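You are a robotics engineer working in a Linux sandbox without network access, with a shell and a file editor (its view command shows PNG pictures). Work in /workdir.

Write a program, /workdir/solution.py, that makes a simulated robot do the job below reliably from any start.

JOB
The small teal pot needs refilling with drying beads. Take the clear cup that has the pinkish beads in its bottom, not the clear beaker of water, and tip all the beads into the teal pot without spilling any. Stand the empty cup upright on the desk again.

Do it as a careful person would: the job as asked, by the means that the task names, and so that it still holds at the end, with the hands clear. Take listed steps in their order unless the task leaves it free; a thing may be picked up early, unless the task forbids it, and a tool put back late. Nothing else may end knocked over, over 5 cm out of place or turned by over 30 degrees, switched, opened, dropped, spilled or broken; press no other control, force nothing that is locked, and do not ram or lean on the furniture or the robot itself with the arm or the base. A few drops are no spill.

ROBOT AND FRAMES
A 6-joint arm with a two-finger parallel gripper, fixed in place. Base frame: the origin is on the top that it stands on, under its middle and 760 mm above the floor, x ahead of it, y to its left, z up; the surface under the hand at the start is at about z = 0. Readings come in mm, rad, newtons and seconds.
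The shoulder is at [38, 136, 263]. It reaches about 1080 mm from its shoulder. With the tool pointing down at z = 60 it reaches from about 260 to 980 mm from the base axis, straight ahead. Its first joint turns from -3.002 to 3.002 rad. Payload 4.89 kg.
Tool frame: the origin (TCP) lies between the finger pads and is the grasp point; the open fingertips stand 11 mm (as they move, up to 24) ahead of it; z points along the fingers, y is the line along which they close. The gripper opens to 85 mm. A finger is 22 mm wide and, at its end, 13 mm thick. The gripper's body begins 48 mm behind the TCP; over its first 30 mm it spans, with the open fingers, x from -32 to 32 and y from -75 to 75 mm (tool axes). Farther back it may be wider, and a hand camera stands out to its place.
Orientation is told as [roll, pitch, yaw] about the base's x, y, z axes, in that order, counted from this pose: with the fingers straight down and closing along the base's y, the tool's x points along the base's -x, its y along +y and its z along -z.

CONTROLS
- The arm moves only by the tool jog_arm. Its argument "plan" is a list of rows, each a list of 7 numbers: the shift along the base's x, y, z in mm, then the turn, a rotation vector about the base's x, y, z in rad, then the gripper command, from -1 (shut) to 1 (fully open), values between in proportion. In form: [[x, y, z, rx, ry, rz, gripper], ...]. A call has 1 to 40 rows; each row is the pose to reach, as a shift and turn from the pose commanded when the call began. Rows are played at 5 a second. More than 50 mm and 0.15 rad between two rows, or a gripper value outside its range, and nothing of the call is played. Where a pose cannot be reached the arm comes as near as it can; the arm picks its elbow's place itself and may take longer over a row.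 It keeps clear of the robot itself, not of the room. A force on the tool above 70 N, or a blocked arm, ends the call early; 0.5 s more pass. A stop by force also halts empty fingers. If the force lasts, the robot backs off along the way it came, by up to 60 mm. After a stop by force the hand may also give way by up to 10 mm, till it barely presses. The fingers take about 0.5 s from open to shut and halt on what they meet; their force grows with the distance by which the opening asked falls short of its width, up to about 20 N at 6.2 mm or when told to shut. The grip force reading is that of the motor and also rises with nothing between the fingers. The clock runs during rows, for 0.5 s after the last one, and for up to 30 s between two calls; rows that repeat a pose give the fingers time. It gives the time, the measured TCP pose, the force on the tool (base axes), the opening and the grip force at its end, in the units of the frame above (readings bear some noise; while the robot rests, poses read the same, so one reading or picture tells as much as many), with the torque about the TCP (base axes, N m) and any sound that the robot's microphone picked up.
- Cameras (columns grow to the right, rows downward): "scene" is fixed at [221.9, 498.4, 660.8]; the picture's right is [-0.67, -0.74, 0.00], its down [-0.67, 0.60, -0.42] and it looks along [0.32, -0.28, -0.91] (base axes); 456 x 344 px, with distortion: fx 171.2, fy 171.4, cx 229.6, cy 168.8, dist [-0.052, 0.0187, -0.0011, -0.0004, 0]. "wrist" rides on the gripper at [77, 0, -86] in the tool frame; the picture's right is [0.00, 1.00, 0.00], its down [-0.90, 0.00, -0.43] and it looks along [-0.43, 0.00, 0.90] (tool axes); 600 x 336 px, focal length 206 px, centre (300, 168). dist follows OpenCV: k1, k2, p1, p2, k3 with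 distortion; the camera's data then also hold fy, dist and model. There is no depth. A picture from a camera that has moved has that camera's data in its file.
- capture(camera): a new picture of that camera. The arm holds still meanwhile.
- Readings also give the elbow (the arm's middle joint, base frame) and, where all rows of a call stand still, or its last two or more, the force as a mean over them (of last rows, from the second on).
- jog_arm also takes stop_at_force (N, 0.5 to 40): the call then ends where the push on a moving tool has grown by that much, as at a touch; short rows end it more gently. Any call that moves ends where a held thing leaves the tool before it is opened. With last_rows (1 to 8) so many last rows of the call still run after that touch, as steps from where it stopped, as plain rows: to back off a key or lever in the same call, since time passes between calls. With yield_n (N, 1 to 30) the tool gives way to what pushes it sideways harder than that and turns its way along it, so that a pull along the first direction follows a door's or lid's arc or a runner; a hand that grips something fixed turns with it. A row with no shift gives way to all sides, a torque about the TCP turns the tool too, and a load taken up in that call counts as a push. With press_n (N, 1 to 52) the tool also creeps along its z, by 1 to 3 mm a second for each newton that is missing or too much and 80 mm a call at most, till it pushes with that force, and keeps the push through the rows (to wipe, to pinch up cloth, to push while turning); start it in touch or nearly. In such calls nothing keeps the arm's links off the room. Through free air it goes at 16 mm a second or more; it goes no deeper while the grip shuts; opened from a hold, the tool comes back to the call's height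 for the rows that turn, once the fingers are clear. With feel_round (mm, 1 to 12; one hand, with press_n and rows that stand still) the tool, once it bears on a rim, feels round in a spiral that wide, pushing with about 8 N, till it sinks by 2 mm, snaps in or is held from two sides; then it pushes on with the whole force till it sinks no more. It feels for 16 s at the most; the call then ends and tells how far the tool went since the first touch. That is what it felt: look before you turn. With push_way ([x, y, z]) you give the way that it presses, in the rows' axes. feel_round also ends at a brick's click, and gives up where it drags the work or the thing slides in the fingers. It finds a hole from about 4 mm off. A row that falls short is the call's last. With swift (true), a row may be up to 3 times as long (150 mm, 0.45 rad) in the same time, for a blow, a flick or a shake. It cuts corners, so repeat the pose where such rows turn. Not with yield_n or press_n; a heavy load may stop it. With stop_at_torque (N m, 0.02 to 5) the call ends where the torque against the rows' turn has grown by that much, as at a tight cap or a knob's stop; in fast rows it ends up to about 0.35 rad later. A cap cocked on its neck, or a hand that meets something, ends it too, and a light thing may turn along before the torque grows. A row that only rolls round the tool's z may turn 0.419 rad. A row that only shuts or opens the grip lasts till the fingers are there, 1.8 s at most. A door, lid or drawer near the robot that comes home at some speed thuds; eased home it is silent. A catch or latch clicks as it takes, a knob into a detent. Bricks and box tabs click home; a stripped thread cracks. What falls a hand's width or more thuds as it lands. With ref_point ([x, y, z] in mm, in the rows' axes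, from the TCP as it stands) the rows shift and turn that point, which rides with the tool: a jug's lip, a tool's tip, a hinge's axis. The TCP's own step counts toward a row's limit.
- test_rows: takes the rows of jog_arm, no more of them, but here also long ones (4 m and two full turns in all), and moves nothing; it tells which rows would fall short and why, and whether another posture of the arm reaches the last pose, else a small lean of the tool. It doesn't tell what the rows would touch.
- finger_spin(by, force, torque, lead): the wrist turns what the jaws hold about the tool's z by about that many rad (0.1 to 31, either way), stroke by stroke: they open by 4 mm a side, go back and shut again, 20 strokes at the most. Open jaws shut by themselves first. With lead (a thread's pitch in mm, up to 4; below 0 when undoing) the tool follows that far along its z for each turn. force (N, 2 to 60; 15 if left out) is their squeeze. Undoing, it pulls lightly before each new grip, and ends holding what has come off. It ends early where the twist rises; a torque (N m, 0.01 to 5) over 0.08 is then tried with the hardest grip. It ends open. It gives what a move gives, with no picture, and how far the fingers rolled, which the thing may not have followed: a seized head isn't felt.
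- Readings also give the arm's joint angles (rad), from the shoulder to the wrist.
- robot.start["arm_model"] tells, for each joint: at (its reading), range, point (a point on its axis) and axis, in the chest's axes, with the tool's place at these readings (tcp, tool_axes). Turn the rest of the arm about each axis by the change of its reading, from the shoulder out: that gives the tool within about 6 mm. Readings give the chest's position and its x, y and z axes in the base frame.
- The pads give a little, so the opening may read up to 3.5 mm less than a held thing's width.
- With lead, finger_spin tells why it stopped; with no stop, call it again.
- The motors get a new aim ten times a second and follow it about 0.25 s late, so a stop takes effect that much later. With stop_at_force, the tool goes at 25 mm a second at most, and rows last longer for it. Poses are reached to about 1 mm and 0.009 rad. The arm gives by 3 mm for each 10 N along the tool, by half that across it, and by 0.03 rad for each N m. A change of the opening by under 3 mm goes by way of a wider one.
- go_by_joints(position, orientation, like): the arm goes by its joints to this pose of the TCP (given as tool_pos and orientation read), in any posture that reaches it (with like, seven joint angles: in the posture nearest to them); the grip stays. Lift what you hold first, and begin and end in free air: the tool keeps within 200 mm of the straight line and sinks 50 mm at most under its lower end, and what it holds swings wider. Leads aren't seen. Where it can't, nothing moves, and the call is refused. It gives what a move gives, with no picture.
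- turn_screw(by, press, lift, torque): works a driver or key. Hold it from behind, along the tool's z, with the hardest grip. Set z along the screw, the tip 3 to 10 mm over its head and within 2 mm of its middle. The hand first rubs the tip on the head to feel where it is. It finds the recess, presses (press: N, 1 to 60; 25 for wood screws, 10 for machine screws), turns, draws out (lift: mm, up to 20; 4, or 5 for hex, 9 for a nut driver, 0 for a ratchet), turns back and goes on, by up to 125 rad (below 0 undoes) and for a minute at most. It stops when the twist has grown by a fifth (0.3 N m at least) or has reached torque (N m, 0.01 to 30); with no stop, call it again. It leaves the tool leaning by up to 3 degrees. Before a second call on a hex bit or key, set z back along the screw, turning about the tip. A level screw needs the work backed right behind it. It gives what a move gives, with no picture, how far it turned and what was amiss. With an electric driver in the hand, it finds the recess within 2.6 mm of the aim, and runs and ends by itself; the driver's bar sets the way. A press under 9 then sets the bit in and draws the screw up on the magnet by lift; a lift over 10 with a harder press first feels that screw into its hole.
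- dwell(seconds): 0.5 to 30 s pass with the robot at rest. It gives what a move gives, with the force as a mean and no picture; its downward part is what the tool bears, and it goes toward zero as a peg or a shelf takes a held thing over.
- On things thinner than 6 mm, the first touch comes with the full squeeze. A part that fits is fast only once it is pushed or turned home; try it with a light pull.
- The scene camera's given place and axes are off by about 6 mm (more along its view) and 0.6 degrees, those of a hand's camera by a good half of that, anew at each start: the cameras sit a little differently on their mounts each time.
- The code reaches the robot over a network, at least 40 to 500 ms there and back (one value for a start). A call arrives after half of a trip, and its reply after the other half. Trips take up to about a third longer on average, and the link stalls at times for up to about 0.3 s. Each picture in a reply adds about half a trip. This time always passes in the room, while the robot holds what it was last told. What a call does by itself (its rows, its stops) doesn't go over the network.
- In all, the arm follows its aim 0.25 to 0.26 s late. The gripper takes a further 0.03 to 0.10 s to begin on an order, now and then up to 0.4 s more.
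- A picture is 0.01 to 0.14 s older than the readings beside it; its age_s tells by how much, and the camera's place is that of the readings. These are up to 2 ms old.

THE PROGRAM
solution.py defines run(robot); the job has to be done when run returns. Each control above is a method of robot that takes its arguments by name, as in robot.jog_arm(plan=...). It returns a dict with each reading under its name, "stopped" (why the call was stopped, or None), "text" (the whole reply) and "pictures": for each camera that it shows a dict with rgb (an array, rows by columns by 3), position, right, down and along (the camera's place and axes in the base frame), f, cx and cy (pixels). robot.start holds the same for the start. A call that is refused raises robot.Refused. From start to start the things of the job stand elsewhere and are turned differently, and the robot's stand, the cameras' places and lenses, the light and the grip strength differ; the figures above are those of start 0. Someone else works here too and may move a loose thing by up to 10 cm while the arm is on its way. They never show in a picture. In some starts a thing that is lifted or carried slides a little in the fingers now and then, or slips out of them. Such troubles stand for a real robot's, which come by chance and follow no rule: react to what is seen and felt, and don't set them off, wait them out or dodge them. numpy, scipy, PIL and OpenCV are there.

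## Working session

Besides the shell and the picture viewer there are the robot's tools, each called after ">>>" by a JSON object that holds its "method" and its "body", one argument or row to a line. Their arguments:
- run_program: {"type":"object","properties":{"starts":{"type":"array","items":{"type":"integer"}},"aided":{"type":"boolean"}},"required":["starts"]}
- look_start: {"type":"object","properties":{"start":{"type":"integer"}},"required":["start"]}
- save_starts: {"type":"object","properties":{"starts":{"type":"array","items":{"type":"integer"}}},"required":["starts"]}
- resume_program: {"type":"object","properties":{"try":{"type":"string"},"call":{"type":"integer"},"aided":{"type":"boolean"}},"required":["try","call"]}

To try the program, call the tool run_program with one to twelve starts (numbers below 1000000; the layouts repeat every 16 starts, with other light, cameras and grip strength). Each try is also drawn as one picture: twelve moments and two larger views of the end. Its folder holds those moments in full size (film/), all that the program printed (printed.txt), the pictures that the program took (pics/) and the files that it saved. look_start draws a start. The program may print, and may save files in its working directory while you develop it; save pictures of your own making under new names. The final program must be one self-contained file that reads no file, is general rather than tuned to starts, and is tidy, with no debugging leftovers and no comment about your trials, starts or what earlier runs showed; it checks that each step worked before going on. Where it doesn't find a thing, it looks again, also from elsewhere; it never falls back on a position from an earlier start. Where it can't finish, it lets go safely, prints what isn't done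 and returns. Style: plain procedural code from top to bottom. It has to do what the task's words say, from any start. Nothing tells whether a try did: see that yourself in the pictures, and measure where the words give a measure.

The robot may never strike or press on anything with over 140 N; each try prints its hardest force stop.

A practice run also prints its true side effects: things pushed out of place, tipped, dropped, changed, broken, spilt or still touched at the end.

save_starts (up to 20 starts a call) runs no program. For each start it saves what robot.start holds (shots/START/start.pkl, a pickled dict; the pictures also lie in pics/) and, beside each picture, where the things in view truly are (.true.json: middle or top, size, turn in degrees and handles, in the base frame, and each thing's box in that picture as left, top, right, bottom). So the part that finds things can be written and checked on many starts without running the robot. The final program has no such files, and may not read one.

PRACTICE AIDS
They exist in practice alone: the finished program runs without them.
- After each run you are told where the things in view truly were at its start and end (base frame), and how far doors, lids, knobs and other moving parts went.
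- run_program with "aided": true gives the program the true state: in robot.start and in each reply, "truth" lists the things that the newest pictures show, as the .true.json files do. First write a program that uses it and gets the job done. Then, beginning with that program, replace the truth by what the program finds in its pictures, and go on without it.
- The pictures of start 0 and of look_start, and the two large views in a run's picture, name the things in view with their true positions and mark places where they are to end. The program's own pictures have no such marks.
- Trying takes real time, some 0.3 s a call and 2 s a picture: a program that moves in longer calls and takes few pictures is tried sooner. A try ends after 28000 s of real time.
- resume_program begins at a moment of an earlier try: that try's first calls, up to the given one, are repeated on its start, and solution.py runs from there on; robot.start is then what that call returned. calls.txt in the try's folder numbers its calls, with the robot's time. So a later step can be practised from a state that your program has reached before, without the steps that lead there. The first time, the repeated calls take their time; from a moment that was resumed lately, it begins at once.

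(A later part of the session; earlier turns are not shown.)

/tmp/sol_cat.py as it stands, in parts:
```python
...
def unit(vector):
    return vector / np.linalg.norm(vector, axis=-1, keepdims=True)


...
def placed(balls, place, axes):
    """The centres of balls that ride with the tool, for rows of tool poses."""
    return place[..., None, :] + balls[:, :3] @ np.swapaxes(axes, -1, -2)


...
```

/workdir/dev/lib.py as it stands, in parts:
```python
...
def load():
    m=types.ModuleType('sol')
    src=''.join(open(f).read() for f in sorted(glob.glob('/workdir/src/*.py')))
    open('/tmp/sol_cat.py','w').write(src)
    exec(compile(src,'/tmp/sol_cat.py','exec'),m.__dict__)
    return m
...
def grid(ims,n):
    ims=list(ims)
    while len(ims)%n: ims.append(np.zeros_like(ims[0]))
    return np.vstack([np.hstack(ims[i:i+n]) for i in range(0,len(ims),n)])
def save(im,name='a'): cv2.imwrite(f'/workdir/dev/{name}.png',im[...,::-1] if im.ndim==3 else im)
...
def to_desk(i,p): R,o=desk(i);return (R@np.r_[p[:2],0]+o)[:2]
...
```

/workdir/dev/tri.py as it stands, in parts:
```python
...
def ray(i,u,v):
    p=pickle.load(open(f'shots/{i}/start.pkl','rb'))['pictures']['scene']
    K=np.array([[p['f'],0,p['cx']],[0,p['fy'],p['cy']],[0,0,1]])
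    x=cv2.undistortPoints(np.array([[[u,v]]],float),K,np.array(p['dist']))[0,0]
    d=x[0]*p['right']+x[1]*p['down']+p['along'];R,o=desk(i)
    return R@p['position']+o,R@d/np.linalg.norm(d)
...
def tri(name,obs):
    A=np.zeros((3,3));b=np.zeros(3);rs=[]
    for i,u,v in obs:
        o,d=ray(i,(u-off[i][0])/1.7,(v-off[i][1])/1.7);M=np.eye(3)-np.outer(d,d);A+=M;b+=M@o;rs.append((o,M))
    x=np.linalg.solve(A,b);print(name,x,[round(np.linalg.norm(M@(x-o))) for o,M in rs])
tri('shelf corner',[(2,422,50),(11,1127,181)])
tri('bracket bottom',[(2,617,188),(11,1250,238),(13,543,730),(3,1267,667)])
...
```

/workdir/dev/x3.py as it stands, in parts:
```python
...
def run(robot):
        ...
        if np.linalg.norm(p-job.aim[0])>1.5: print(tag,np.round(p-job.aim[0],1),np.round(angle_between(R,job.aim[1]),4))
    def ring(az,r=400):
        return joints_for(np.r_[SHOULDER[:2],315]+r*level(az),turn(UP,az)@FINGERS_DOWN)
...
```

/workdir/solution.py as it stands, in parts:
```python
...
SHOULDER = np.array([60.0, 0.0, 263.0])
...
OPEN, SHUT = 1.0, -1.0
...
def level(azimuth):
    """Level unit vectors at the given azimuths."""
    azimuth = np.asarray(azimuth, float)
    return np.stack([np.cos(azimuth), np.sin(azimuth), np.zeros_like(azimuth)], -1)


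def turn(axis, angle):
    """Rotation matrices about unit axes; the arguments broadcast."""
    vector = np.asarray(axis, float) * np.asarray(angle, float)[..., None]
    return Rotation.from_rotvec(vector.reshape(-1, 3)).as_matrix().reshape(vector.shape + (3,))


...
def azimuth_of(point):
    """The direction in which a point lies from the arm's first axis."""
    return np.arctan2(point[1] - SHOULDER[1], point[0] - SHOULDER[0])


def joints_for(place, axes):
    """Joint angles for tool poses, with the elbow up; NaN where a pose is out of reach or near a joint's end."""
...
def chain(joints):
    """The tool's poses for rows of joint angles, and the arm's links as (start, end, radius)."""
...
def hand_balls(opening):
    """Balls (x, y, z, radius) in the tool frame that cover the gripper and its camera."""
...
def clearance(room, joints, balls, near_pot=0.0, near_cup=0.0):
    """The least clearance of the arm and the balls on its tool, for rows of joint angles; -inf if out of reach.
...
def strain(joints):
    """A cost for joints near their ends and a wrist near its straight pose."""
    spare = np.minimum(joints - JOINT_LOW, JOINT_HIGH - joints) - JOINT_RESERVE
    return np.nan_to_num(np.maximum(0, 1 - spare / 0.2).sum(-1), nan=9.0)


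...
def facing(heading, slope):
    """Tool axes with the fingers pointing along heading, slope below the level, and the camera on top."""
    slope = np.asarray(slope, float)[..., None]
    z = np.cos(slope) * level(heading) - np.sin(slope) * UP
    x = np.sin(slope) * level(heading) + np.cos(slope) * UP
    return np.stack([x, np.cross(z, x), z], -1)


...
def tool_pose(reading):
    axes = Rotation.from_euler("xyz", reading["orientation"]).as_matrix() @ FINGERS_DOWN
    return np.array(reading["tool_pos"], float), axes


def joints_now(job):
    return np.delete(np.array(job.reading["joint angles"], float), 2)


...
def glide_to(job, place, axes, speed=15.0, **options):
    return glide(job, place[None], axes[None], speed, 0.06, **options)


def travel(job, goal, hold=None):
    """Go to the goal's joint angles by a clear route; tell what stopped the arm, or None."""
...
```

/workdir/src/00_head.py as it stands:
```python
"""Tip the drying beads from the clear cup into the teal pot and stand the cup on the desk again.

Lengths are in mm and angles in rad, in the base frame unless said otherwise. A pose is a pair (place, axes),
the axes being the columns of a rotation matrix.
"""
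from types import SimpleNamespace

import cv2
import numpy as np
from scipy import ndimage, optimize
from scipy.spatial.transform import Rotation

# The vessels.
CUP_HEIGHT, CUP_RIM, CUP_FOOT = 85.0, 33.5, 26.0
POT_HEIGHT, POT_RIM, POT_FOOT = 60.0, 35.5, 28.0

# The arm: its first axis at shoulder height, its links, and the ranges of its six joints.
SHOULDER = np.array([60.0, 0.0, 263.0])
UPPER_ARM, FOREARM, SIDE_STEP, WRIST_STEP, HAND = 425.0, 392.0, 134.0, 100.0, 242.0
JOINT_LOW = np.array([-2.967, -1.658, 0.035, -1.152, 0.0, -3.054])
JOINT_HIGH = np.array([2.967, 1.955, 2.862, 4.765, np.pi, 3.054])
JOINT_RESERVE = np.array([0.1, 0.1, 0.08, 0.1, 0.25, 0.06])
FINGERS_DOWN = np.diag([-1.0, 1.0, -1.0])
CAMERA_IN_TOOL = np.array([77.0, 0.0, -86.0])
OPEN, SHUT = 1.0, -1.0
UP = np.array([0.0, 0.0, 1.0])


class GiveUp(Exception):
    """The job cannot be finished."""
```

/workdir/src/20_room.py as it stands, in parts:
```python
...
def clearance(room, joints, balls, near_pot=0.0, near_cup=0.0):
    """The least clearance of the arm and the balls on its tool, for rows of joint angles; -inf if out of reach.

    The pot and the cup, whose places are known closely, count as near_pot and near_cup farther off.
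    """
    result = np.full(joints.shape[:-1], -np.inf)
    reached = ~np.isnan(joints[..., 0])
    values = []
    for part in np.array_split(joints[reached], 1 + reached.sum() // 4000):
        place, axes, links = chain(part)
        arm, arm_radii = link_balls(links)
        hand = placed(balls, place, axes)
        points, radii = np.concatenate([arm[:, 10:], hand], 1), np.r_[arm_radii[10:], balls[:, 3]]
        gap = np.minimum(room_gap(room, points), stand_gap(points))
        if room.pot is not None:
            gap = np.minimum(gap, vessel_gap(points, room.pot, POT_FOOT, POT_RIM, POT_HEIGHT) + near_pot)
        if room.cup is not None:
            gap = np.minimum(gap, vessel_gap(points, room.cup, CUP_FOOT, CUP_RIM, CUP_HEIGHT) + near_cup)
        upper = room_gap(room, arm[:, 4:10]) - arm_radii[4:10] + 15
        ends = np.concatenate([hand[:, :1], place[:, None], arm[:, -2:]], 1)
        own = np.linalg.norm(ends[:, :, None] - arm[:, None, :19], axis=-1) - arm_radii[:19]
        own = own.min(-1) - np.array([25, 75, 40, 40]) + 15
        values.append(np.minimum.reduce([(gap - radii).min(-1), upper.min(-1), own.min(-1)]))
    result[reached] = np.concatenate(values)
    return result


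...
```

View /workdir/dev/a.png

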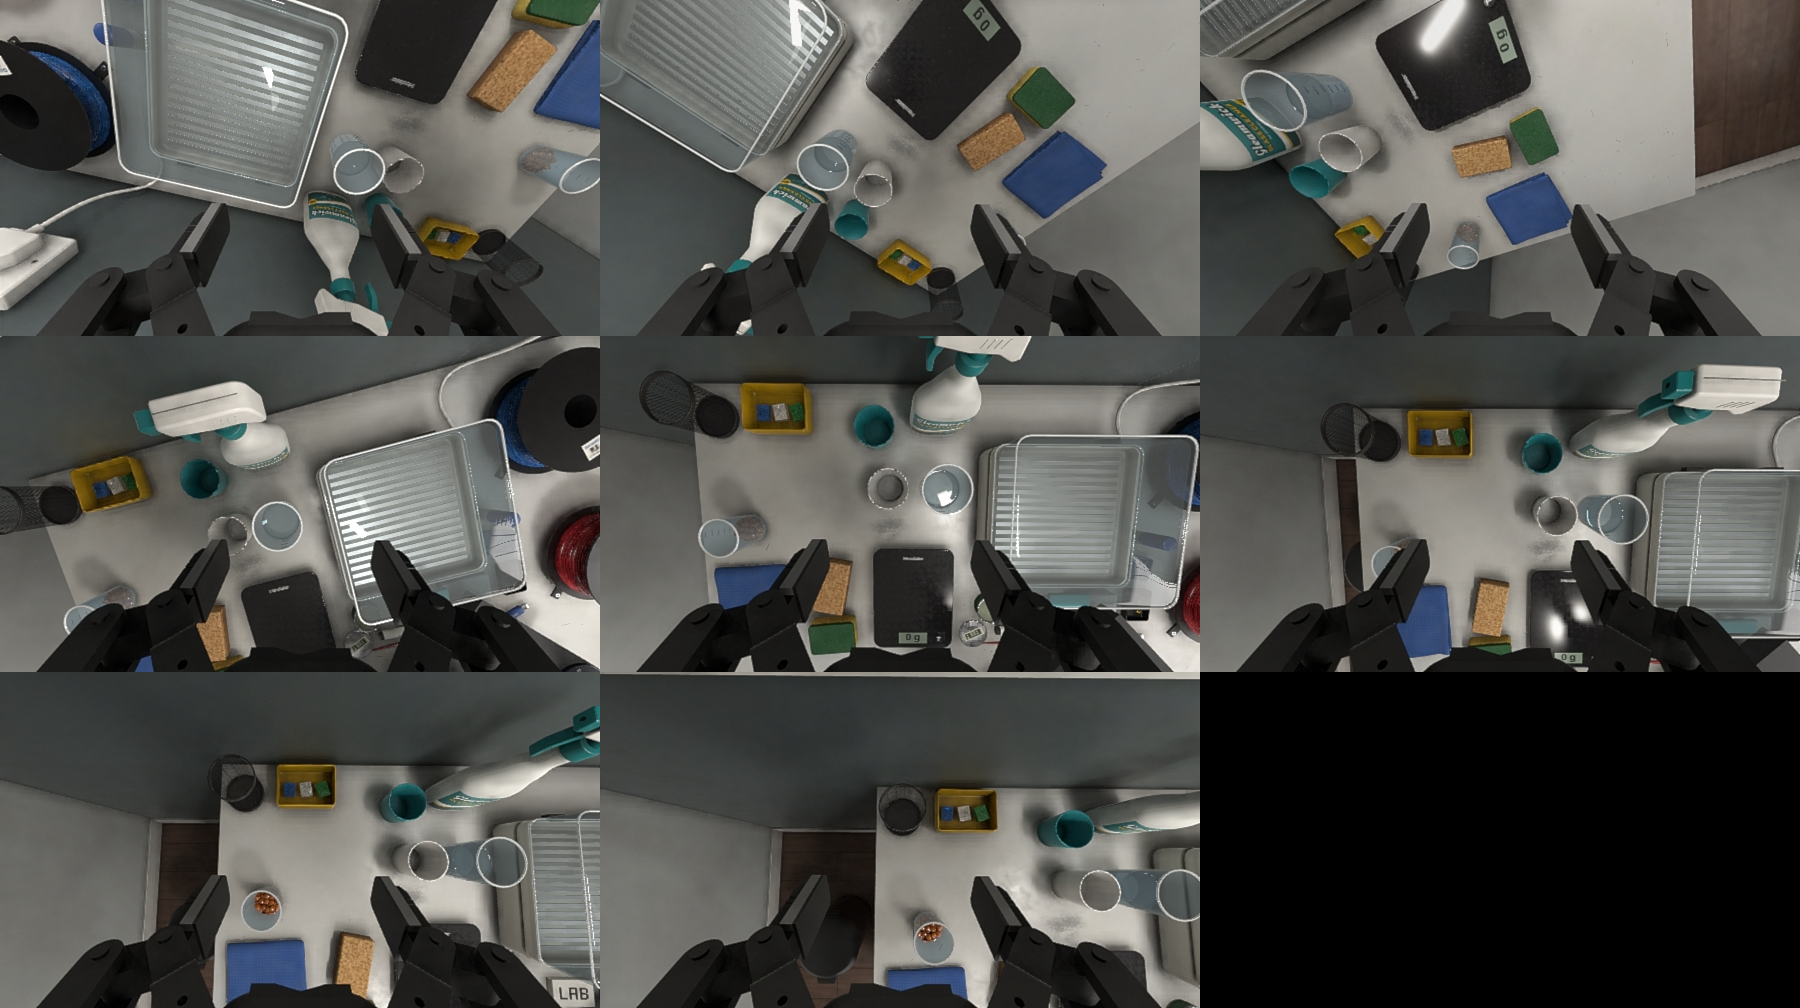

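```bash
cd /workdir/dev; cat > t5.py <<'E'
exec(open('tri.py').read().split("tri('shelf")[0].replace("shots/","../shots/"))
def desk(i): return np.eye(3),np.zeros(3)
tri('mast foot',[(2,105,525),(11,943,492),(3,945,1072)])
o,d=ray(11,(808-775)/1.7,182/1.7);print([o+d*k for k in (300,400,500,600,700,800)])
E
python3 t5.py; cat > x4.py <<'E'

def run(robot):
    job = SimpleNamespace(robot=robot, reading=robot.start, aim=tool_pose(robot.start), grip=OPEN)
    p,R=job.aim
    for az in (0.3,0.8,1.2,1.55,2.0):
      for z in (315,):
        rows=[[*(np.r_[SHOULDER[:2],z]+450*level(a)-p),0,0,a,1] for a in np.linspace(0.4,az,4)]+[[*(np.r_[SHOULDER[:2],z]+r*level(az)-p),0,0,az,1] for r in range(430,200,-20)]
        r=robot.test_rows(plan=[[float(x) for x in row] for row in rows]);print(az,r['text'])
    print(r)
E
cd ..; cat src/*.py dev/x4.py > solution.py
```

```text
mast foot [ -60. -180.  138.] [3, 3, 1]
[array([ 188., -433.,  794.]), array([ 117., -362.,  784.]), array([  47., -292.,  775.]), array([ -24., -222.,  765.]), array([ -94., -152.,  756.]), array([-165.,  -82.,  746.])]
```

>>> {"method": "run_program", "body": {
  "starts": [10],
  "aided": true
}}

```text
start 10: the program ran to its end; ended at 0 s after 5 calls; force stops 0; side effects: none; picture: runs/008_start10/film.png
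truly, at the start (base frame, mm): desiccant cup middle [71.0, 490.0, 43.0], turned 160.0 degrees; desiccant pot middle [433.0, 444.0, 30.0], turned 43.0 degrees; spray bottle trigger middle [501.0, 355.0, 225.0], turned to -0.0 degrees (shut 0.0, open 20.0); dryer lid middle [549.0, 40.0, 124.0], turned to -0.0 degrees (shut 0.0, open 95.0); water beaker middle [435.0, 230.0, 55.0], turned -45.0 degrees; spray bottle middle [527.0, 329.0, 135.0], turned -45.0 degrees; brush cup middle [368.0, 297.0, 38.0], turned -45.0 degrees; filament dryer middle [555.0, 46.0, 36.0], turned -45.0 degrees; bench scale middle [237.0, 95.0, 9.0], turned -45.0 degrees; filler tin middle [339.0, -35.0, 11.0], turned -45.0 degrees; masking tape middle [424.0, 470.0, 515.0], turned 124.0 degrees; printed plaque middle [408.0, -108.0, 7.0], turned -45.0 degrees; filler tin lid middle [271.0, -62.0, 3.0], turned -20.0 degrees; sanding block middle [138.0, 237.0, 15.0], turned 35.0 degrees; glue stick middle [640.0, -103.0, 49.0], turned -45.0 degrees; marker pen middle [357.0, -138.0, 9.0], turned -48.0 degrees
truly, at the end (base frame, mm): desiccant cup middle [71.0, 490.0, 43.0], turned 160.0 degrees; desiccant pot middle [433.0, 444.0, 30.0], turned 43.0 degrees; spray bottle trigger middle [501.0, 355.0, 225.0], turned to -0.0 degrees (shut 0.0, open 20.0); dryer lid middle [549.0, 40.0, 124.0], turned to -0.0 degrees (shut 0.0, open 95.0); water beaker middle [435.0, 230.0, 55.0], turned -45.0 degrees; spray bottle middle [527.0, 329.0, 135.0], turned -45.0 degrees; brush cup middle [368.0, 297.0, 38.0], turned -45.0 degrees; filament dryer middle [555.0, 46.0, 36.0], turned -45.0 degrees; bench scale middle [237.0, 95.0, 9.0], turned -45.0 degrees; filler tin middle [339.0, -35.0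, 11.0], turned -45.0 degrees; masking tape middle [424.0, 470.0, 515.0], turned 124.0 degrees; printed plaque middle [408.0, -108.0, 7.0], turned -45.0 degrees; filler tin lid middle [271.0, -62.0, 3.0], turned -20.0 degrees; sanding block middle [138.0, 237.0, 15.0], turned 35.0 degrees; glue stick middle [640.0, -103.0, 49.0], turned -45.0 degrees; marker pen middle [357.0, -138.0, 9.0], turned -48.0 degrees
truly, parts that move: spray bottle trigger turns from 0 (shut) to 20 (open) degrees: -0 at the start, -0 to -0 on the way, -0 at the end; dryer lid turns from 0 (shut) to 95 (open) degrees: -0 at the start, -0 to -0 on the way, -0 at the end
0 every row is in reach
{'stopped': None, 'text': 'every row is in reach', 'every row is in reach': '', 'truth': [{'name': 'desiccant cup', 'centre': [71.0, 490.0, 43.0], 'size': [68.0, 66.0, 85.0], 'yaw': 160.0, 'tilt': 0, 'foot_top_z': [0.0, 85.0]}, {'name': 'desiccant pot', 'centre': [433.0, 444.0, 30.0], 'size': [72.0, 70.0, 60.0], 'yaw': 43.0, 'tilt': 0, 'foot_top_z': [0.0, 60.0]}, {'name': 'spray bottle trigger', 'centre': [501.0, 355.0, 225.0], 'handles': [[496.0, 360.0, 220.0]], 'moves': 'turns', 'axis': [-0.71, -0.71, 0.0], 'pivot': [504.0, 352.0, 248.0], 'now': -0.0, 'shut_open': [0.0, 20.0]}, {'name': 'dryer lid', 'centre': [549.0, 40.0, 124.0], 'handles': [[451.0, -58.0, 97.0]], 'moves': 'turns', 'axis': [-0.71, 0.71, 0.0], 'pivot': [645.0, 136.0, 73.0], 'now': -0.0, 'shut_open': [0.0, 95.0]}, {'name': 'water beaker', 'centre': [435.0, 230.0, 55.0], 'size': [80.0, 78.0, 110.0], 'yaw': -45.0, 'tilt': 0, 'foot_top_z': [0.0, 110.0]}, {'name': 'spray bottle', 'centre': [527.0, 329.0, 135.0], 'size': [111.0, 58.0, 270.0], 'yaw': -45.0, 'tilt': 0, 'foot_top_z': [0.0, 270.0]}, {'name': 'brush cup', 'centre': [368.0, 297.0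, 38.0], 'size': [72.0, 70.0, 75.0], 'yaw': -45.0, 'tilt': 0, 'foot_top_z': [0.0, 75.0]}, {'name': 'filament dryer', 'centre': [555.0, 46.0, 36.0], 'size': [256.0, 265.0, 72.0], 'yaw': -45.0, 'tilt': 0, 'foot_top_z': [0.0, 72.0]}, {'name': 'bench scale', 'centre': [237.0, 95.0, 9.0], 'size': [170.0, 220.0, 18.0], 'yaw': -45.0, 'tilt': 0, 'foot_top_z': [0.0, 18.0]}, {'name': 'filler tin', 'centre': [339.0, -35.0, 11.0], 'size': [60.0, 60.0, 22.0], 'yaw': -45.0, 'tilt': 0, 'foot_top_z': [0.0, 22.0]}, {'name': 'masking tape', 'centre': [424.0, 470.0, 515.0], 'size': [112.0, 112.0, 25.0], 'yaw': 124.0, 'tilt': 93, 'foot_top_z': [445.0, 584.0]}, {'name': 'printed plaque', 'centre': [408.0, -108.0, 7.0], 'size': [80.0, 50.0, 14.0], 'yaw': -45.0, 'tilt': 0, 'foot_top_z': [0.0, 14.0]}, {'name': 'filler tin lid', 'centre': [271.0, -62.0, 3.0], 'size': [63.0, 61.0, 5.0], 'yaw': -20.0, 'tilt': 0, 'foot_top_z': [0.0, 5.0]}, {'name': 'sanding block', 'centre': [138.0, 237.0, 15.0], 'size': [110.0, 62.0, 30.0], 'yaw': 35.0, 'tilt': 0, 'foot_top_z': [0.0, 30.0]}, {'name': 'glue stick', 'centre': [640.0, -103.0, 49.0], 'size': [25.0, 24.0, 97.0], 'yaw': -45.0, 'tilt': 0, 'foot_top_z': [0.0, 97.0]}, {'name': 'marker pen', 'centre': [357.0, -138.0, 9.0], 'size': [135.0, 20.0, 18.0], 'yaw': -48.0, 'tilt': 0, 'foot_top_z': [0.0, 18.0]}], 'pictures': {}}
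```

```bash
cd /workdir; cut -c1-420 runs/008_start10/printed.txt | head -7
```

```text
0.3 every row is in reach
0.8 every row is in reach
1.2 would fall short: row 8, 9, 10, 11, 12, 13, 14, 15, 16 (row 8: the arm would meet the robot's body; short by 7.0 mm and 0.0 rad; another posture of the arm reaches the last pose)
1.55 would fall short: row 8, 9, 10, 11, 12, 13, 14, 15, 16 (row 8: the arm would meet the robot's body; short by 10.0 mm and 0.0 rad; no clear posture reaches the last pose from here; it does with the tool turned by [0.192, 0.175, 0.0] rad about the base axes)
2.0 every row is in reach
{'stopped': None, 'text': 'every row is in reach', 'every row is in reach': '', 'truth': [{'name': 'desiccant cup', 'centre': [71.0, 490.0, 43.0], 'size': [68.0, 66.0, 85.0], 'yaw': 160.0, 'tilt': 0, 'foot_top_z': [0.0, 85.0]}, {'name': 'desiccant pot', 'centre': [433.0, 444.0, 30.0], 'size': [72.0, 70.0, 60.0], 'yaw': 43.0, 'tilt': 0, 'foot_top_z': [0.0, 60.0]}, {'name': 'spray bottle trigger', 'centre': [501.0, 355
```

```bash
cd /workdir/dev; cat > t6.py <<'E'
from lib import *
m=load()
def elb(az,r):
    q=m.joints_for(np.r_[60,0,315]+r*m.level(az),m.turn(m.UP,az)@m.FINGERS_DOWN)
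    if np.isnan(q).any(): return None
    a,b,_=m.chain(q)[2][1];return a+np.linspace(0,1,20)[:,None]*(b-a)
for M in ([-60,-180],[-80,-160],[-70,-170],[-60,-160]):
    f=lambda az,r:np.linalg.norm(elb(az,r)[:,:2]-M,axis=1).min()
    print(M,round(f(1.2,377)),round(f(1.55,380)),[round(min(f(az,r) for r in range(210,430,20))) for az in(.3,.8,2.0)])
E
python3 t6.py; cd ..; python3 - <<'E'
s=open('src/20_room.py').read()
s=s.replace("""        values.append(np.minimum.reduce([(gap - radii).min(-1), upper.min(-1), own.min(-1)]))""",
"""        mast = np.linalg.norm(arm[:, 4:10, :2] - MAST, axis=-1) - MAST_REACH + 20
        values.append(np.minimum.reduce([part.min(-1) for part in (gap - radii, upper, own, mast)]))""")
open('src/20_room.py','w').write(s)
s=open('src/00_head.py').read()
s=s.replace("FINGERS_DOWN =","MAST, MAST_REACH = np.array([-60.0, -180.0]), 125.0      # the elbow stays this far from the robot's mast\nFINGERS_DOWN =")
open('src/00_head.py','w').write(s)
E
sed -i 's/def ring(az,r=400)/def ring(az,r=420)/' dev/x3.py; cat src/*.py dev/x3.py > solution.py
```

```text
[-60, -180] 100 92 [196, 130, 4]
[-80, -160] 91 81 [178, 107, 1]
[-70, -170] 94 87 [187, 119, 11]
[-60, -160] 81 74 [176, 111, 0]
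```

```bash
cd /workdir; sed -i 's/np.array(\[-60.0, -180.0\]), 125.0 /np.array([-72.0, -168.0]), 112.0 /' src/00_head.py; cat > src/70_look.py <<'E'

# ---------------------------------------------------------------- choosing where to look from

def viewpoint(job, eye, heading, slope):
    """Joint angles of a clear pose with the camera near eye and the hand near that heading and slope, or None."""
    back, lower, swivel, nod = (grid.ravel() for grid in np.meshgrid(
        [0, 30, 60, 100, 150, 220], [0, 30, 60], np.radians(np.arange(-60, 61, 15)), np.radians([-10, 0, 10, 20])))
    axes = facing(heading + swivel, slope + nod)
    away = job.room.walls[0][0] if job.room.walls else level(azimuth_of(eye))
    joints = joints_for(eye - back[:, None] * away - lower[:, None] * UP - axes @ CAMERA_IN_TOOL, axes)
    costs = back / 60 + lower / 60 + 1.5 * np.abs(swivel) + 2 * np.abs(nod) + strain(joints)
    costs += 0.5 * np.abs(np.nan_to_num(joints) - joints_now(job))[:, 5]
    costs[clearance(job.room, joints, hand_balls(85.0)) < 18] = np.inf
    return joints[np.argmin(costs)] if np.isfinite(costs.min()) else None

E
cat > dev/x3.py <<'E'

import pickle
def run(robot):
    job = SimpleNamespace(robot=robot, reading=robot.start, aim=tool_pose(robot.start), grip=OPEN,
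        room=SimpleNamespace(field=None, walls=[], cup=None, pot=None))
    T={t['name']:t for t in robot.start['truth']}
    cup=np.array(T['desiccant cup']['centre']);pot=np.array(T['desiccant pot']['centre'])
    h0=-np.pi/4 if cup[0]>600 else np.pi/4
    normal=level(h0);tan=np.cross(normal,UP)
    log=[('start',robot.start)]
    def shot(tag):
        c=robot.capture(camera='wrist');log.append((tag,{**job.reading,**c}))
    p,R=job.aim;az0=azimuth_of(p)
    r=glide_to(job,np.r_[SHOULDER[:2],315]+(420 if az0>0.9 else 390)*level(az0),R,speed=30)
    shot('first')
    job.room.walls=[(normal,675.)]
    ts=[cup@tan,pot@tan]
    xs=np.linspace(min(ts)-70,max(ts)+190,5)
    s=1
    if job.aim[0]@tan>np.mean(xs): xs=xs[::-1]
    if joints_now(job)[5]<0: s=-1
    st=[((675-170-60*(k%2))*normal+t*tan+430*UP,h0-s*0.7,np.radians(60)) for k,t in enumerate(xs)]
    st+=[((675-330+60*(k%2))*normal+t*tan+500*UP,h0+s*0.7,np.radians(50)) for k,t in enumerate(xs[::-1])]
    for eye,h,sl in st:
        q=viewpoint(job,eye,h,sl)
        if q is None: print('no view');continue
        r=travel(job,q)
        if r:print(r)
        shot('near')
    for k,v in job.reading.items():
        if 'press' in k or 'leant' in k: print(k,v)
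    pickle.dump(log,open('log.pkl','wb'))
E
cat src/*.py dev/x3.py > solution.py
```

```text
(no output)
```

>>> {"method": "run_program", "body": {
  "starts": [10,13,8,3,14,6],
  "aided": true
}}

```text
start 10: the program ran to its end; ended at 24 s after 19 calls; force stops 0; side effects: none; picture: runs/009_start10/film.png
truly, at the start (base frame, mm): desiccant cup middle [71.0, 490.0, 43.0], turned 160.0 degrees; desiccant pot middle [433.0, 444.0, 30.0], turned 43.0 degrees; spray bottle trigger middle [501.0, 355.0, 225.0], turned to -0.0 degrees (shut 0.0, open 20.0); dryer lid middle [549.0, 40.0, 124.0], turned to -0.0 degrees (shut 0.0, open 95.0); water beaker middle [435.0, 230.0, 55.0], turned -45.0 degrees; spray bottle middle [527.0, 329.0, 135.0], turned -45.0 degrees; brush cup middle [368.0, 297.0, 38.0], turned -45.0 degrees; filament dryer middle [555.0, 46.0, 36.0], turned -45.0 degrees; bench scale middle [237.0, 95.0, 9.0], turned -45.0 degrees; filler tin middle [339.0, -35.0, 11.0], turned -45.0 degrees; masking tape middle [424.0, 470.0, 515.0], turned 124.0 degrees; printed plaque middle [408.0, -108.0, 7.0], turned -45.0 degrees; filler tin lid middle [271.0, -62.0, 3.0], turned -20.0 degrees; sanding block middle [138.0, 237.0, 15.0], turned 35.0 degrees; glue stick middle [640.0, -103.0, 49.0], turned -45.0 degrees; marker pen middle [357.0, -138.0, 9.0], turned -48.0 degrees
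truly, at the end (base frame, mm): desiccant cup middle [71.0, 490.0, 43.0], turned 160.0 degrees; desiccant pot middle [433.0, 444.0, 30.0], turned 43.0 degrees; spray bottle trigger middle [501.0, 355.0, 225.0], turned to -0.0 degrees (shut 0.0, open 20.0); dryer lid middle [549.0, 40.0, 124.0], turned to -0.0 degrees (shut 0.0, open 95.0); water beaker middle [435.0, 230.0, 55.0], turned -45.0 degrees; masking tape middle [424.0, 470.0, 515.0], turned 124.0 degrees; spray bottle middle [527.0, 329.0, 135.0], turned -45.0 degrees; bench scale middle [237.0, 95.0, 9.0], turned -45.0 degrees; brush cup middle [368.0, 297.0, 38.0], turned -45.0 degrees; filament dryer middle [555.0, 46.0, 36.0], turned -45.0 degrees; filler tin middle [339.0, -35.0, 11.0], turned -45.0 degrees; bench scale tare button middle [215.0, -4.0, 19.0], slid to -0.0 (shut 0.0, open 2.0); filler tin lid middle [271.0, -62.0, 3.0], turned -20.0 degrees; printed plaque middle [408.0, -108.0, 7.0], turned -45.0 degrees; safety goggles middle [416.0, 465.0, 679.0], turned 135.0 degrees
truly, parts that move: spray bottle trigger turns from 0 (shut) to 20 (open) degrees: -0 at the start, -0 to -0 on the way, -0 at the end; dryer lid turns from 0 (shut) to 95 (open) degrees: -0 at the start, -0 to -0 on the way, -0 at the end; bench scale tare button slides from 0 (shut) to 2 (open) mm: -0 at the start, -0 to -0 on the way, -0 at the end
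no clear route
no clear route
no clear route
no clear route
the arm fell short of its aim

start 13: the program ran to its end; ended at 51 s after 25 calls; force stops 0; side effects: none; picture: runs/009_start13/film.png
truly, at the start (base frame, mm): desiccant cup middle [725.0, 182.0, 43.0], turned 131.0 degrees; desiccant pot middle [675.0, -145.0, 30.0], turned 36.0 degrees; dryer plug middle [332.0, -572.0, 221.0], turned -135.0 degrees; spray bottle trigger middle [638.0, -218.0, 225.0], turned to -0.0 degrees (shut 0.0, open 20.0); dryer lid middle [322.0, -266.0, 124.0], turned to -0.0 degrees (shut 0.0, open 95.0); spray bottle middle [612.0, -244.0, 135.0], turned -135.0 degrees; dryer cord middle [332.0, -526.0, 51.0]; filament dryer middle [329.0, -272.0, 36.0], turned -135.0 degrees; water beaker middle [513.0, -152.0, 55.0], turned -135.0 degrees; glue stick middle [180.0, -357.0, 49.0], turned -135.0 degrees; masking tape middle [752.0, -141.0, 515.0], turned 34.0 degrees; blue pla spool middle [177.0, -566.0, 50.0], turned -115.0 degrees; dryer start key middle [223.0, -188.0, 26.0], slid to -0.0 (shut 0.0, open 2.0)
truly, at the end (base frame, mm): desiccant cup middle [725.0, 182.0, 43.0], turned 131.0 degrees; desiccant pot middle [675.0, -145.0, 30.0], turned 36.0 degrees; dryer lid middle [322.0, -266.0, 124.0], turned to -0.0 degrees (shut 0.0, open 95.0); spray bottle trigger middle [638.0, -218.0, 225.0], turned to -0.0 degrees (shut 0.0, open 20.0); water beaker middle [513.0, -152.0, 55.0], turned -135.0 degrees; filament dryer middle [329.0, -272.0, 36.0], turned -135.0 degrees; dryer start key middle [223.0, -188.0, 26.0], slid to -0.0 (shut 0.0, open 2.0); spray bottle middle [612.0, -244.0, 135.0], turned -135.0 degrees; masking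 tape middle [752.0, -141.0, 515.0], turned 34.0 degrees; filler tin middle [247.0, -57.0, 11.0], turned -135.0 degrees; bench scale middle [378.0, 46.0, 9.0], turned -135.0 degrees; brush cup middle [580.0, -85.0, 38.0], turned -135.0 degrees; bench scale tare button middle [279.0, 68.0, 19.0], slid to -0.0 (shut 0.0, open 2.0); tpu filament box middle [403.0, -262.0, 780.0], turned -133.0 degrees; printed plaque middle [175.0, -125.0, 7.0], turned -135.0 degrees; dryer dial middle [174.0, -228.0, 24.0], turned to 0.0 degrees (shut 0.0, open 120.0)
truly, parts that move: spray bottle trigger turns from 0 (shut) to 20 (open) degrees: -0 at the start, -0 to -0 on the way, -0 at the end; dryer lid turns from 0 (shut) to 95 (open) degrees: -0 at the start, -0 to -0 on the way, -0 at the end; dryer start key slides from 0 (shut) to 2 (open) mm: -0 at the start, -0 to -0 on the way, -0 at the end; dryer dial turns from 0 (shut) to 120 (open) degrees: 0 at the start, 0 to 0 on the way, 0 at the end; bench scale tare button slides from 0 (shut) to 2 (open) mm: -0 at the start, -0 to -0 on the way, -0 at the end

start 8: the program ran to its end; ended at 40 s after 23 calls; force stops 0; side effects: none; picture: runs/009_start8/film.png
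truly, at the start (base frame, mm): desiccant cup middle [136.0, 569.0, 43.0], turned -16.0 degrees; desiccant pot middle [182.0, 426.0, 30.0], turned 104.0 degrees; spray bottle trigger middle [465.0, 390.0, 225.0], turned to -0.0 degrees (shut 0.0, open 20.0); masking tape middle [388.0, 505.0, 515.0], turned 124.0 degrees; spray bottle middle [491.0, 364.0, 135.0], turned -45.0 degrees; water beaker middle [399.0, 265.0, 55.0], turned -45.0 degrees; dryer lid middle [513.0, 75.0, 124.0], turned to -0.0 degrees (shut 0.0, open 95.0); safety goggles middle [381.0, 500.0, 679.0], turned 135.0 degrees; brush cup middle [332.0, 332.0, 38.0], turned -45.0 degrees; filament dryer middle [519.0, 81.0, 36.0], turned -45.0 degrees
truly, at the end (base frame, mm): desiccant cup middle [136.0, 569.0, 43.0], turned -16.0 degrees; desiccant pot middle [182.0, 426.0, 30.0], turned 104.0 degrees; spray bottle trigger middle [465.0, 390.0, 225.0], turned to -0.0 degrees (shut 0.0, open 20.0); masking tape middle [388.0, 505.0, 515.0], turned 124.0 degrees; water beaker middle [399.0, 265.0, 55.0], turned -45.0 degrees; brush cup middle [332.0, 332.0, 38.0], turned -45.0 degrees; bench scale middle [201.0, 131.0, 9.0], turned -45.0 degrees; safety goggles middle [381.0, 500.0, 679.0], turned 135.0 degrees; dryer lid middle [513.0, 75.0, 124.0], turned to -0.0 degrees (shut 0.0, open 95.0); spray bottle middle [491.0, 364.0, 135.0], turned -45.0 degrees; sanding block middle [102.0, 272.0, 15.0], turned 35.0 degrees; sponge middle [25.0, 194.0, 16.0]; filler tin middle [304.0, 0.0, 11.0], turned -45.0 degrees
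truly, parts that move: spray bottle trigger turns from 0 (shut) to 20 (open) degrees: -0 at the start, -0 to -0 on the way, -0 at the end; dryer lid turns from 0 (shut) to 95 (open) degrees: -0 at the start, -0 to -0 on the way, -0 at the end
no clear route
no clear route

start 3: the program ran to its end; ended at 42 s after 24 calls; force stops 0; side effects: none; picture: runs/009_start3/film.png
truly, at the start (base frame, mm): desiccant cup middle [165.0, 501.0, 43.0], turned -86.0 degrees; desiccant pot middle [257.0, 397.0, 30.0], turned -46.0 degrees; masking tape middle [424.0, 470.0, 515.0], turned 124.0 degrees; safety goggles middle [416.0, 465.0, 679.0], turned 135.0 degrees; masking tape middle [208.0, 685.0, 717.0], turned 124.0 degrees; pen pot middle [223.0, 640.0, 49.0], turned -45.0 degrees; spray bottle trigger middle [501.0, 355.0, 225.0], turned to -0.0 degrees (shut 0.0, open 20.0); failed print middle [296.0, 578.0, 8.0], turned -45.0 degrees; failed print middle [320.0, 554.0, 10.0], turned -36.0 degrees; scrap tray middle [322.0, 555.0, 18.0], turned -45.0 degrees; failed print middle [345.0, 529.0, 11.0], turned -27.0 degrees; folded cleaning cloth middle [-14.0, 325.0, 10.0], turned -41.0 degrees
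truly, at the end (base frame, mm): desiccant cup middle [165.0, 501.0, 43.0], turned -86.0 degrees; desiccant pot middle [257.0, 397.0, 30.0], turned -46.0 degrees; masking tape middle [424.0, 470.0, 515.0], turned 124.0 degrees; sanding block middle [138.0, 237.0, 15.0], turned 35.0 degrees; folded cleaning cloth middle [-14.0, 325.0, 10.0], turned -41.0 degrees; sponge middle [60.0, 159.0, 16.0]; safety goggles middle [416.0, 465.0, 679.0], turned 135.0 degrees; spray bottle trigger middle [501.0, 355.0, 225.0], turned to -0.0 degrees (shut 0.0, open 20.0); brush cup middle [368.0, 297.0, 38.0], turned -45.0 degrees
truly, parts that move: spray bottle trigger turns from 0 (shut) to 20 (open) degrees: -0 at the start, -0 to -0 on the way, -0 at the end; dryer lid turns from 0 (shut) to 95 (open) degrees: -0 at the start, -0 to -0 on the way, -0 at the end; bench scale tare button slides from 0 (shut) to 2 (open) mm: -0 at the start, -0 to -0 on the way, -0 at the end
the arm fell short of its aim
no clear route

start 14: the program ran to its end; ended at 43 s after 25 calls; force stops 0; side effects: none; picture: runs/009_start14/film.png
truly, at the start (base frame, mm): desiccant cup middle [214.0, 407.0, 43.0], turned 98.0 degrees; desiccant pot middle [403.0, 454.0, 30.0], turned 124.0 degrees; masking tape middle [424.0, 470.0, 515.0], turned 124.0 degrees; safety goggles middle [416.0, 465.0, 679.0], turned 135.0 degrees; spray bottle trigger middle [501.0, 355.0, 225.0], turned to -0.0 degrees (shut 0.0, open 20.0); brush cup middle [368.0, 297.0, 38.0], turned -45.0 degrees; sanding block middle [138.0, 237.0, 15.0], turned 35.0 degrees
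truly, at the end (base frame, mm): desiccant cup middle [214.0, 407.0, 43.0], turned 98.0 degrees; desiccant pot middle [403.0, 454.0, 30.0], turned 124.0 degrees; masking tape middle [424.0, 470.0, 515.0], turned 124.0 degrees; sanding block middle [138.0, 237.0, 15.0], turned 35.0 degrees; folded cleaning cloth middle [-14.0, 325.0, 10.0], turned -41.0 degrees; safety goggles middle [416.0, 465.0, 679.0], turned 135.0 degrees; sponge middle [60.0, 159.0, 16.0]; spray bottle trigger middle [501.0, 355.0, 225.0], turned to -0.0 degrees (shut 0.0, open 20.0); brush cup middle [368.0, 297.0, 38.0], turned -45.0 degrees
truly, parts that move: spray bottle trigger turns from 0 (shut) to 20 (open) degrees: -0 at the start, -0 to -0 on the way, -0 at the end; bench scale tare button slides from 0 (shut) to 2 (open) mm: -0 at the start, -0 to -0 on the way, -0 at the end; dryer lid turns from 0 (shut) to 95 (open) degrees: -0 at the start, -0 to -0 on the way, -0 at the end
the arm fell short of its aim

start 6: the program ran to its end; ended at 40 s after 23 calls; force stops 0; side effects: none; picture: runs/009_start6/film.png
truly, at the start (base frame, mm): desiccant cup middle [140.0, 557.0, 43.0], turned 176.0 degrees; desiccant pot middle [248.0, 466.0, 30.0], turned 47.0 degrees; folded cleaning cloth middle [-14.0, 325.0, 10.0], turned -41.0 degrees
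truly, at the end (base frame, mm): desiccant cup middle [140.0, 557.0, 43.0], turned 176.0 degrees; desiccant pot middle [248.0, 466.0, 30.0], turned 47.0 degrees; spray bottle trigger middle [501.0, 355.0, 225.0], turned to -0.0 degrees (shut 0.0, open 20.0); sanding block middle [138.0, 237.0, 15.0], turned 35.0 degrees; brush cup middle [368.0, 297.0, 38.0], turned -45.0 degrees; folded cleaning cloth middle [-14.0, 325.0, 10.0], turned -41.0 degrees; sponge middle [60.0, 159.0, 16.0]; water beaker middle [435.0, 230.0, 55.0], turned -45.0 degrees
truly, parts that move: dryer lid turns from 0 (shut) to 95 (open) degrees: -0 at the start, -0 to -0 on the way, -0 at the end; spray bottle trigger turns from 0 (shut) to 20 (open) degrees: -0 at the start, -0 to -0 on the way, -0 at the end; bench scale tare button slides from 0 (shut) to 2 (open) mm: -0 at the start, -0 to -0 on the way, -0 at the end
the arm fell short of its aim
no clear route
no clear route
```

```bash
cd /workdir/dev; cat > t7.py <<'E'
from lib import *
m=load()
np.set_printoptions(precision=2)
for i in (10,3,14,6,8):
    L=pickle.load(open(f'../runs/009_start{i}/log.pkl','rb'))
    for t,r in L[1:]:
        q=np.delete(r['joint angles'],2);p,R,links=m.chain(q)
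        a,b,_=links[1];d=np.linalg.norm((a+np.linspace(0,1,20)[:,None]*(b-a))[:,:2]-m.MAST,axis=1).min()
        a,b,_=links[0];d2=np.linalg.norm((a+np.linspace(0,1,20)[:,None]*(b-a))[:,:2]-m.MAST,axis=1).min()
        room=types.SimpleNamespace(field=None,walls=[(m.level(np.pi/4),675.)],cup=None,pot=None)
        x=[k for k in r if 'reach' in k]
        if x or i==10: print(i,t,to_desk(i,p).round(),round(p[2]),q,round(d),round(d2),m.clearance(room,q[None],m.hand_balls(85.)),x)
E
python3 t7.py
```

```text
10 first [134. 406.] 315 [ 0.06 -0.26  2.13  1.87  1.57  0.06] 173 299 [17.49] []
10 near [124. 462.] 322 [ 0.07 -0.3   2.26  2.26  1.39  2.62] 170 297 [23.33] []
10 near [ -1. 402.] 323 [ 0.23 -0.58  2.4   2.1   1.37  2.54] 157 271 [23.65] []
10 near [ -1. 402.] 323 [ 0.23 -0.58  2.4   2.1   1.37  2.54] 157 271 [23.65] []
10 near [ -1. 402.] 323 [ 0.23 -0.58  2.4   2.1   1.37  2.54] 157 271 [23.65] []
10 near [ -1. 402.] 323 [ 0.23 -0.58  2.4   2.1   1.37  2.54] 157 271 [23.65] []
10 near [ -1. 402.] 323 [ 0.23 -0.58  2.4   2.1   1.37  2.54] 157 271 [23.65] []
10 near [-126.  371.] 367 [ 0.48 -0.74  2.39  2.01  1.24  2.48] 134 226 [42.] ['out of reach, approached as far as the arm can']
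10 near [-139.  340.] 385 [ 0.12 -1.02  2.42  1.56  0.88  1.83] 266 289 [82.25] []
10 near [ -2. 401.] 385 [-0.17 -0.68  2.29  1.54  0.87  1.45] 259 326 [74.7] []
10 near [135. 340.] 385 [-0.61 -0.53  2.15  1.22  0.98  0.92] 302 351 [54.97] []
3 near [-224.  318.] 385 [ 0.56 -0.91  2.45  1.91  0.96  2.15] 156 209 [64.33] ['out of reach, approached as far as the arm can']
3 near [-224.  318.] 385 [ 0.56 -0.91  2.45  1.91  0.96  2.15] 156 209 [64.33] ['out of reach, approached as far as the arm can']
14 near [-220.  322.] 392 [ 0.55 -0.89  2.42  1.86  0.96  2.1 ] 154 213 [62.05] ['out of reach, approached as far as the arm can']
6 near [-186.  364.] 385 [ 0.5  -0.81  2.44  2.06  1.02  2.28] 146 222 [54.14] ['out of reach, approached as far as the arm can']
6 near [-186.  364.] 385 [ 0.5  -0.81  2.44  2.06  1.02  2.28] 146 222 [54.14] ['out of reach, approached as far as the arm can']
6 near [-186.  364.] 385 [ 0.5  -0.81  2.44  2.06  1.02  2.28] 146 222 [54.14] ['out of reach, approached as far as the arm can']
```

```bash
cd /workdir; cat > src/40_view.py <<'E'

# ---------------------------------------------------------------- pictures

def balanced(rgb):
    """The picture with its greys made neutral and its light surfaces scaled to about 1."""
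    rgb = rgb.astype(np.float32)
    pixels = rgb[::3, ::3].reshape(-1, 3)
    top, low = pixels.max(1), pixels.min(1)
    plain = (top - low < 0.22 * top) & (top > 30)
    white = np.percentile(top[plain], 85) if plain.any() else 200.0
    greys = pixels[plain & (top > 0.6 * white) & (top < 250)]
    cast = np.median(greys / greys.mean(1, keepdims=True), 0) if len(greys) > 50 else np.ones(3)
    return (rgb / (cast * white)).astype(np.float32)


def camera_pose(view, mount):
    """The camera's place and its axes as rows, corrected by the mount's shift and turn in the tool frame."""
    axes = view.tool[1]
    return view.given[0] + axes @ mount[:3], view.given[1] @ Rotation.from_rotvec(axes @ mount[3:]).as_matrix().T


def project(view, points):
    """The columns and rows at which points show; far outside the picture for points behind the camera."""
    local = (points - view.eye) @ view.frame.T
    pixels = view.centre + view.focal * local[..., :2] / np.maximum(local[..., 2:], 1.0)
    return np.where(local[..., 2:] > 10, pixels, -1e4)


def rays(view, pixels):
    return np.concatenate([(pixels - view.centre) / view.focal, np.ones_like(pixels[..., :1])], -1) @ view.frame


def on_plane(view, pixels, height):
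    """The points at that height which show at these pixels."""
    directions = rays(view, pixels)
    return view.eye + directions * (height - view.eye[2]) / np.minimum(directions[..., 2:], -1e-3)


def sample(image, pixels):
    """The image's values at pixels; 0 outside it."""
    flat = pixels.reshape(-1, 2).astype(np.float32)
    flat = np.pad(flat, ((0, -len(flat) % 512), (0, 0))).reshape(-1, 512, 2)
    values = cv2.remap(image, flat, None, cv2.INTER_LINEAR).reshape((-1,) + image.shape[2:])
    return values[:pixels.size // 2].reshape(pixels.shape[:-1] + image.shape[2:])


def from_above(view, image, corner, shape, step, height):
    """The image laid on a level plane, as an array by x and y."""
    plane = np.column_stack([[0, step, 0], [step, 0, 0], np.r_[corner[:2], height] - view.eye])
    lens = np.array([[view.focal, 0, view.centre[0]], [0, view.focal, view.centre[1]], [0, 0, 1]])
    warp = lens @ view.frame @ plane
    laid = cv2.warpPerspective(image, warp, shape[::-1], flags=cv2.INTER_LINEAR | cv2.WARP_INVERSE_MAP)
    laid[warp[2, 0] * np.arange(shape[1]) + warp[2, 1] * np.arange(shape[0])[:, None] + warp[2, 2] < 10] = 0
    return laid


def unhidden(view, balls):
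    """1 where the picture is not covered by these balls on the tool, else 0."""
    free = np.zeros(view.rgb.shape[:2], np.uint8)
    free[2:-2, 2:-2] = 1
    around = unit(np.random.default_rng(0).normal(size=(120, 3)))
    for centre, radius in zip(placed(balls, *view.tool), balls[:, 3]):
        pixels = project(view, centre + radius * around)
        if pixels.min() > -1e4:
            cv2.fillConvexPoly(free, cv2.convexHull(np.rint(pixels).astype(np.int32)), 0)
    return cv2.erode(free, np.ones((5, 5), np.uint8)).astype(np.float32)


def make_view(picture, reading, mount):
    """A wrist picture with its camera and the colour maps that the finders use."""
    rgb = balanced(picture["rgb"])
    view = SimpleNamespace(rgb=rgb, tool=tool_pose(reading), focal=float(picture["f"]),
                           centre=np.array([picture["cx"], picture["cy"]]) - 0.5,
                           given=(np.array(picture["position"], float),
                                  np.array([picture["right"], picture["down"], picture["along"]], float)))
    view.eye, view.frame = camera_pose(view, mount)
    view.free = unhidden(view, hand_balls(reading["grip_width"])[4:])
    red, green, blue = cv2.split(cv2.GaussianBlur(rgb, (0, 0), 0.6))
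    view.grey = (red + green + blue) / 3
    view.teal = np.clip((np.minimum(green, 1.15 * blue) - red) / (np.maximum(green, blue) + 0.06) / 0.5, 0, 1)
    view.teal *= np.clip((1.3 * green - blue) / (0.2 * green + 0.01), 0, 1)
    view.orange = np.clip((red - green) / (red + 0.05) / 0.3, 0, 1) * np.clip((green - blue) / (red + 0.05) / 0.1, 0, 1)
    return view

E
cat >> dev/lib.py <<'E'
def views_of(m,path,mount=None,skip=0):
    L=pickle.load(open(path,'rb'));out=[]
    for t,r in L[skip:]:
        v=m.make_view(r['pictures']['wrist'],r,np.zeros(6) if mount is None else mount);v.raw=r['pictures']['wrist']['rgb'];v.reading=r;v.tag=t
        if not any(np.linalg.norm(v.eye-w.eye)<5 for w in out) or t not in('near','first'): out.append(v)
    return out
def u8(x): 
    x=np.clip(x*255,0,255).astype(np.uint8)
    return np.dstack([x]*3) if x.ndim==2 else x
E
cat > dev/t8.py <<'E'
from lib import *
m=load();ims=[]
for i,k in((13,5),(8,4),(3,3),(6,2)):
    v=views_of(m,f'../runs/009_start{i}/log.pkl')[k]
    a=u8(v.rgb*.8);a[(v.free-cv2.erode(v.free,np.ones((3,3))))>0]=(255,0,0)
    ims+=[a,u8(np.dstack([v.orange,v.teal,v.teal]))]
save(grid(ims,2))
E
cd dev; python3 t8.py
```

```text
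(no output)
```

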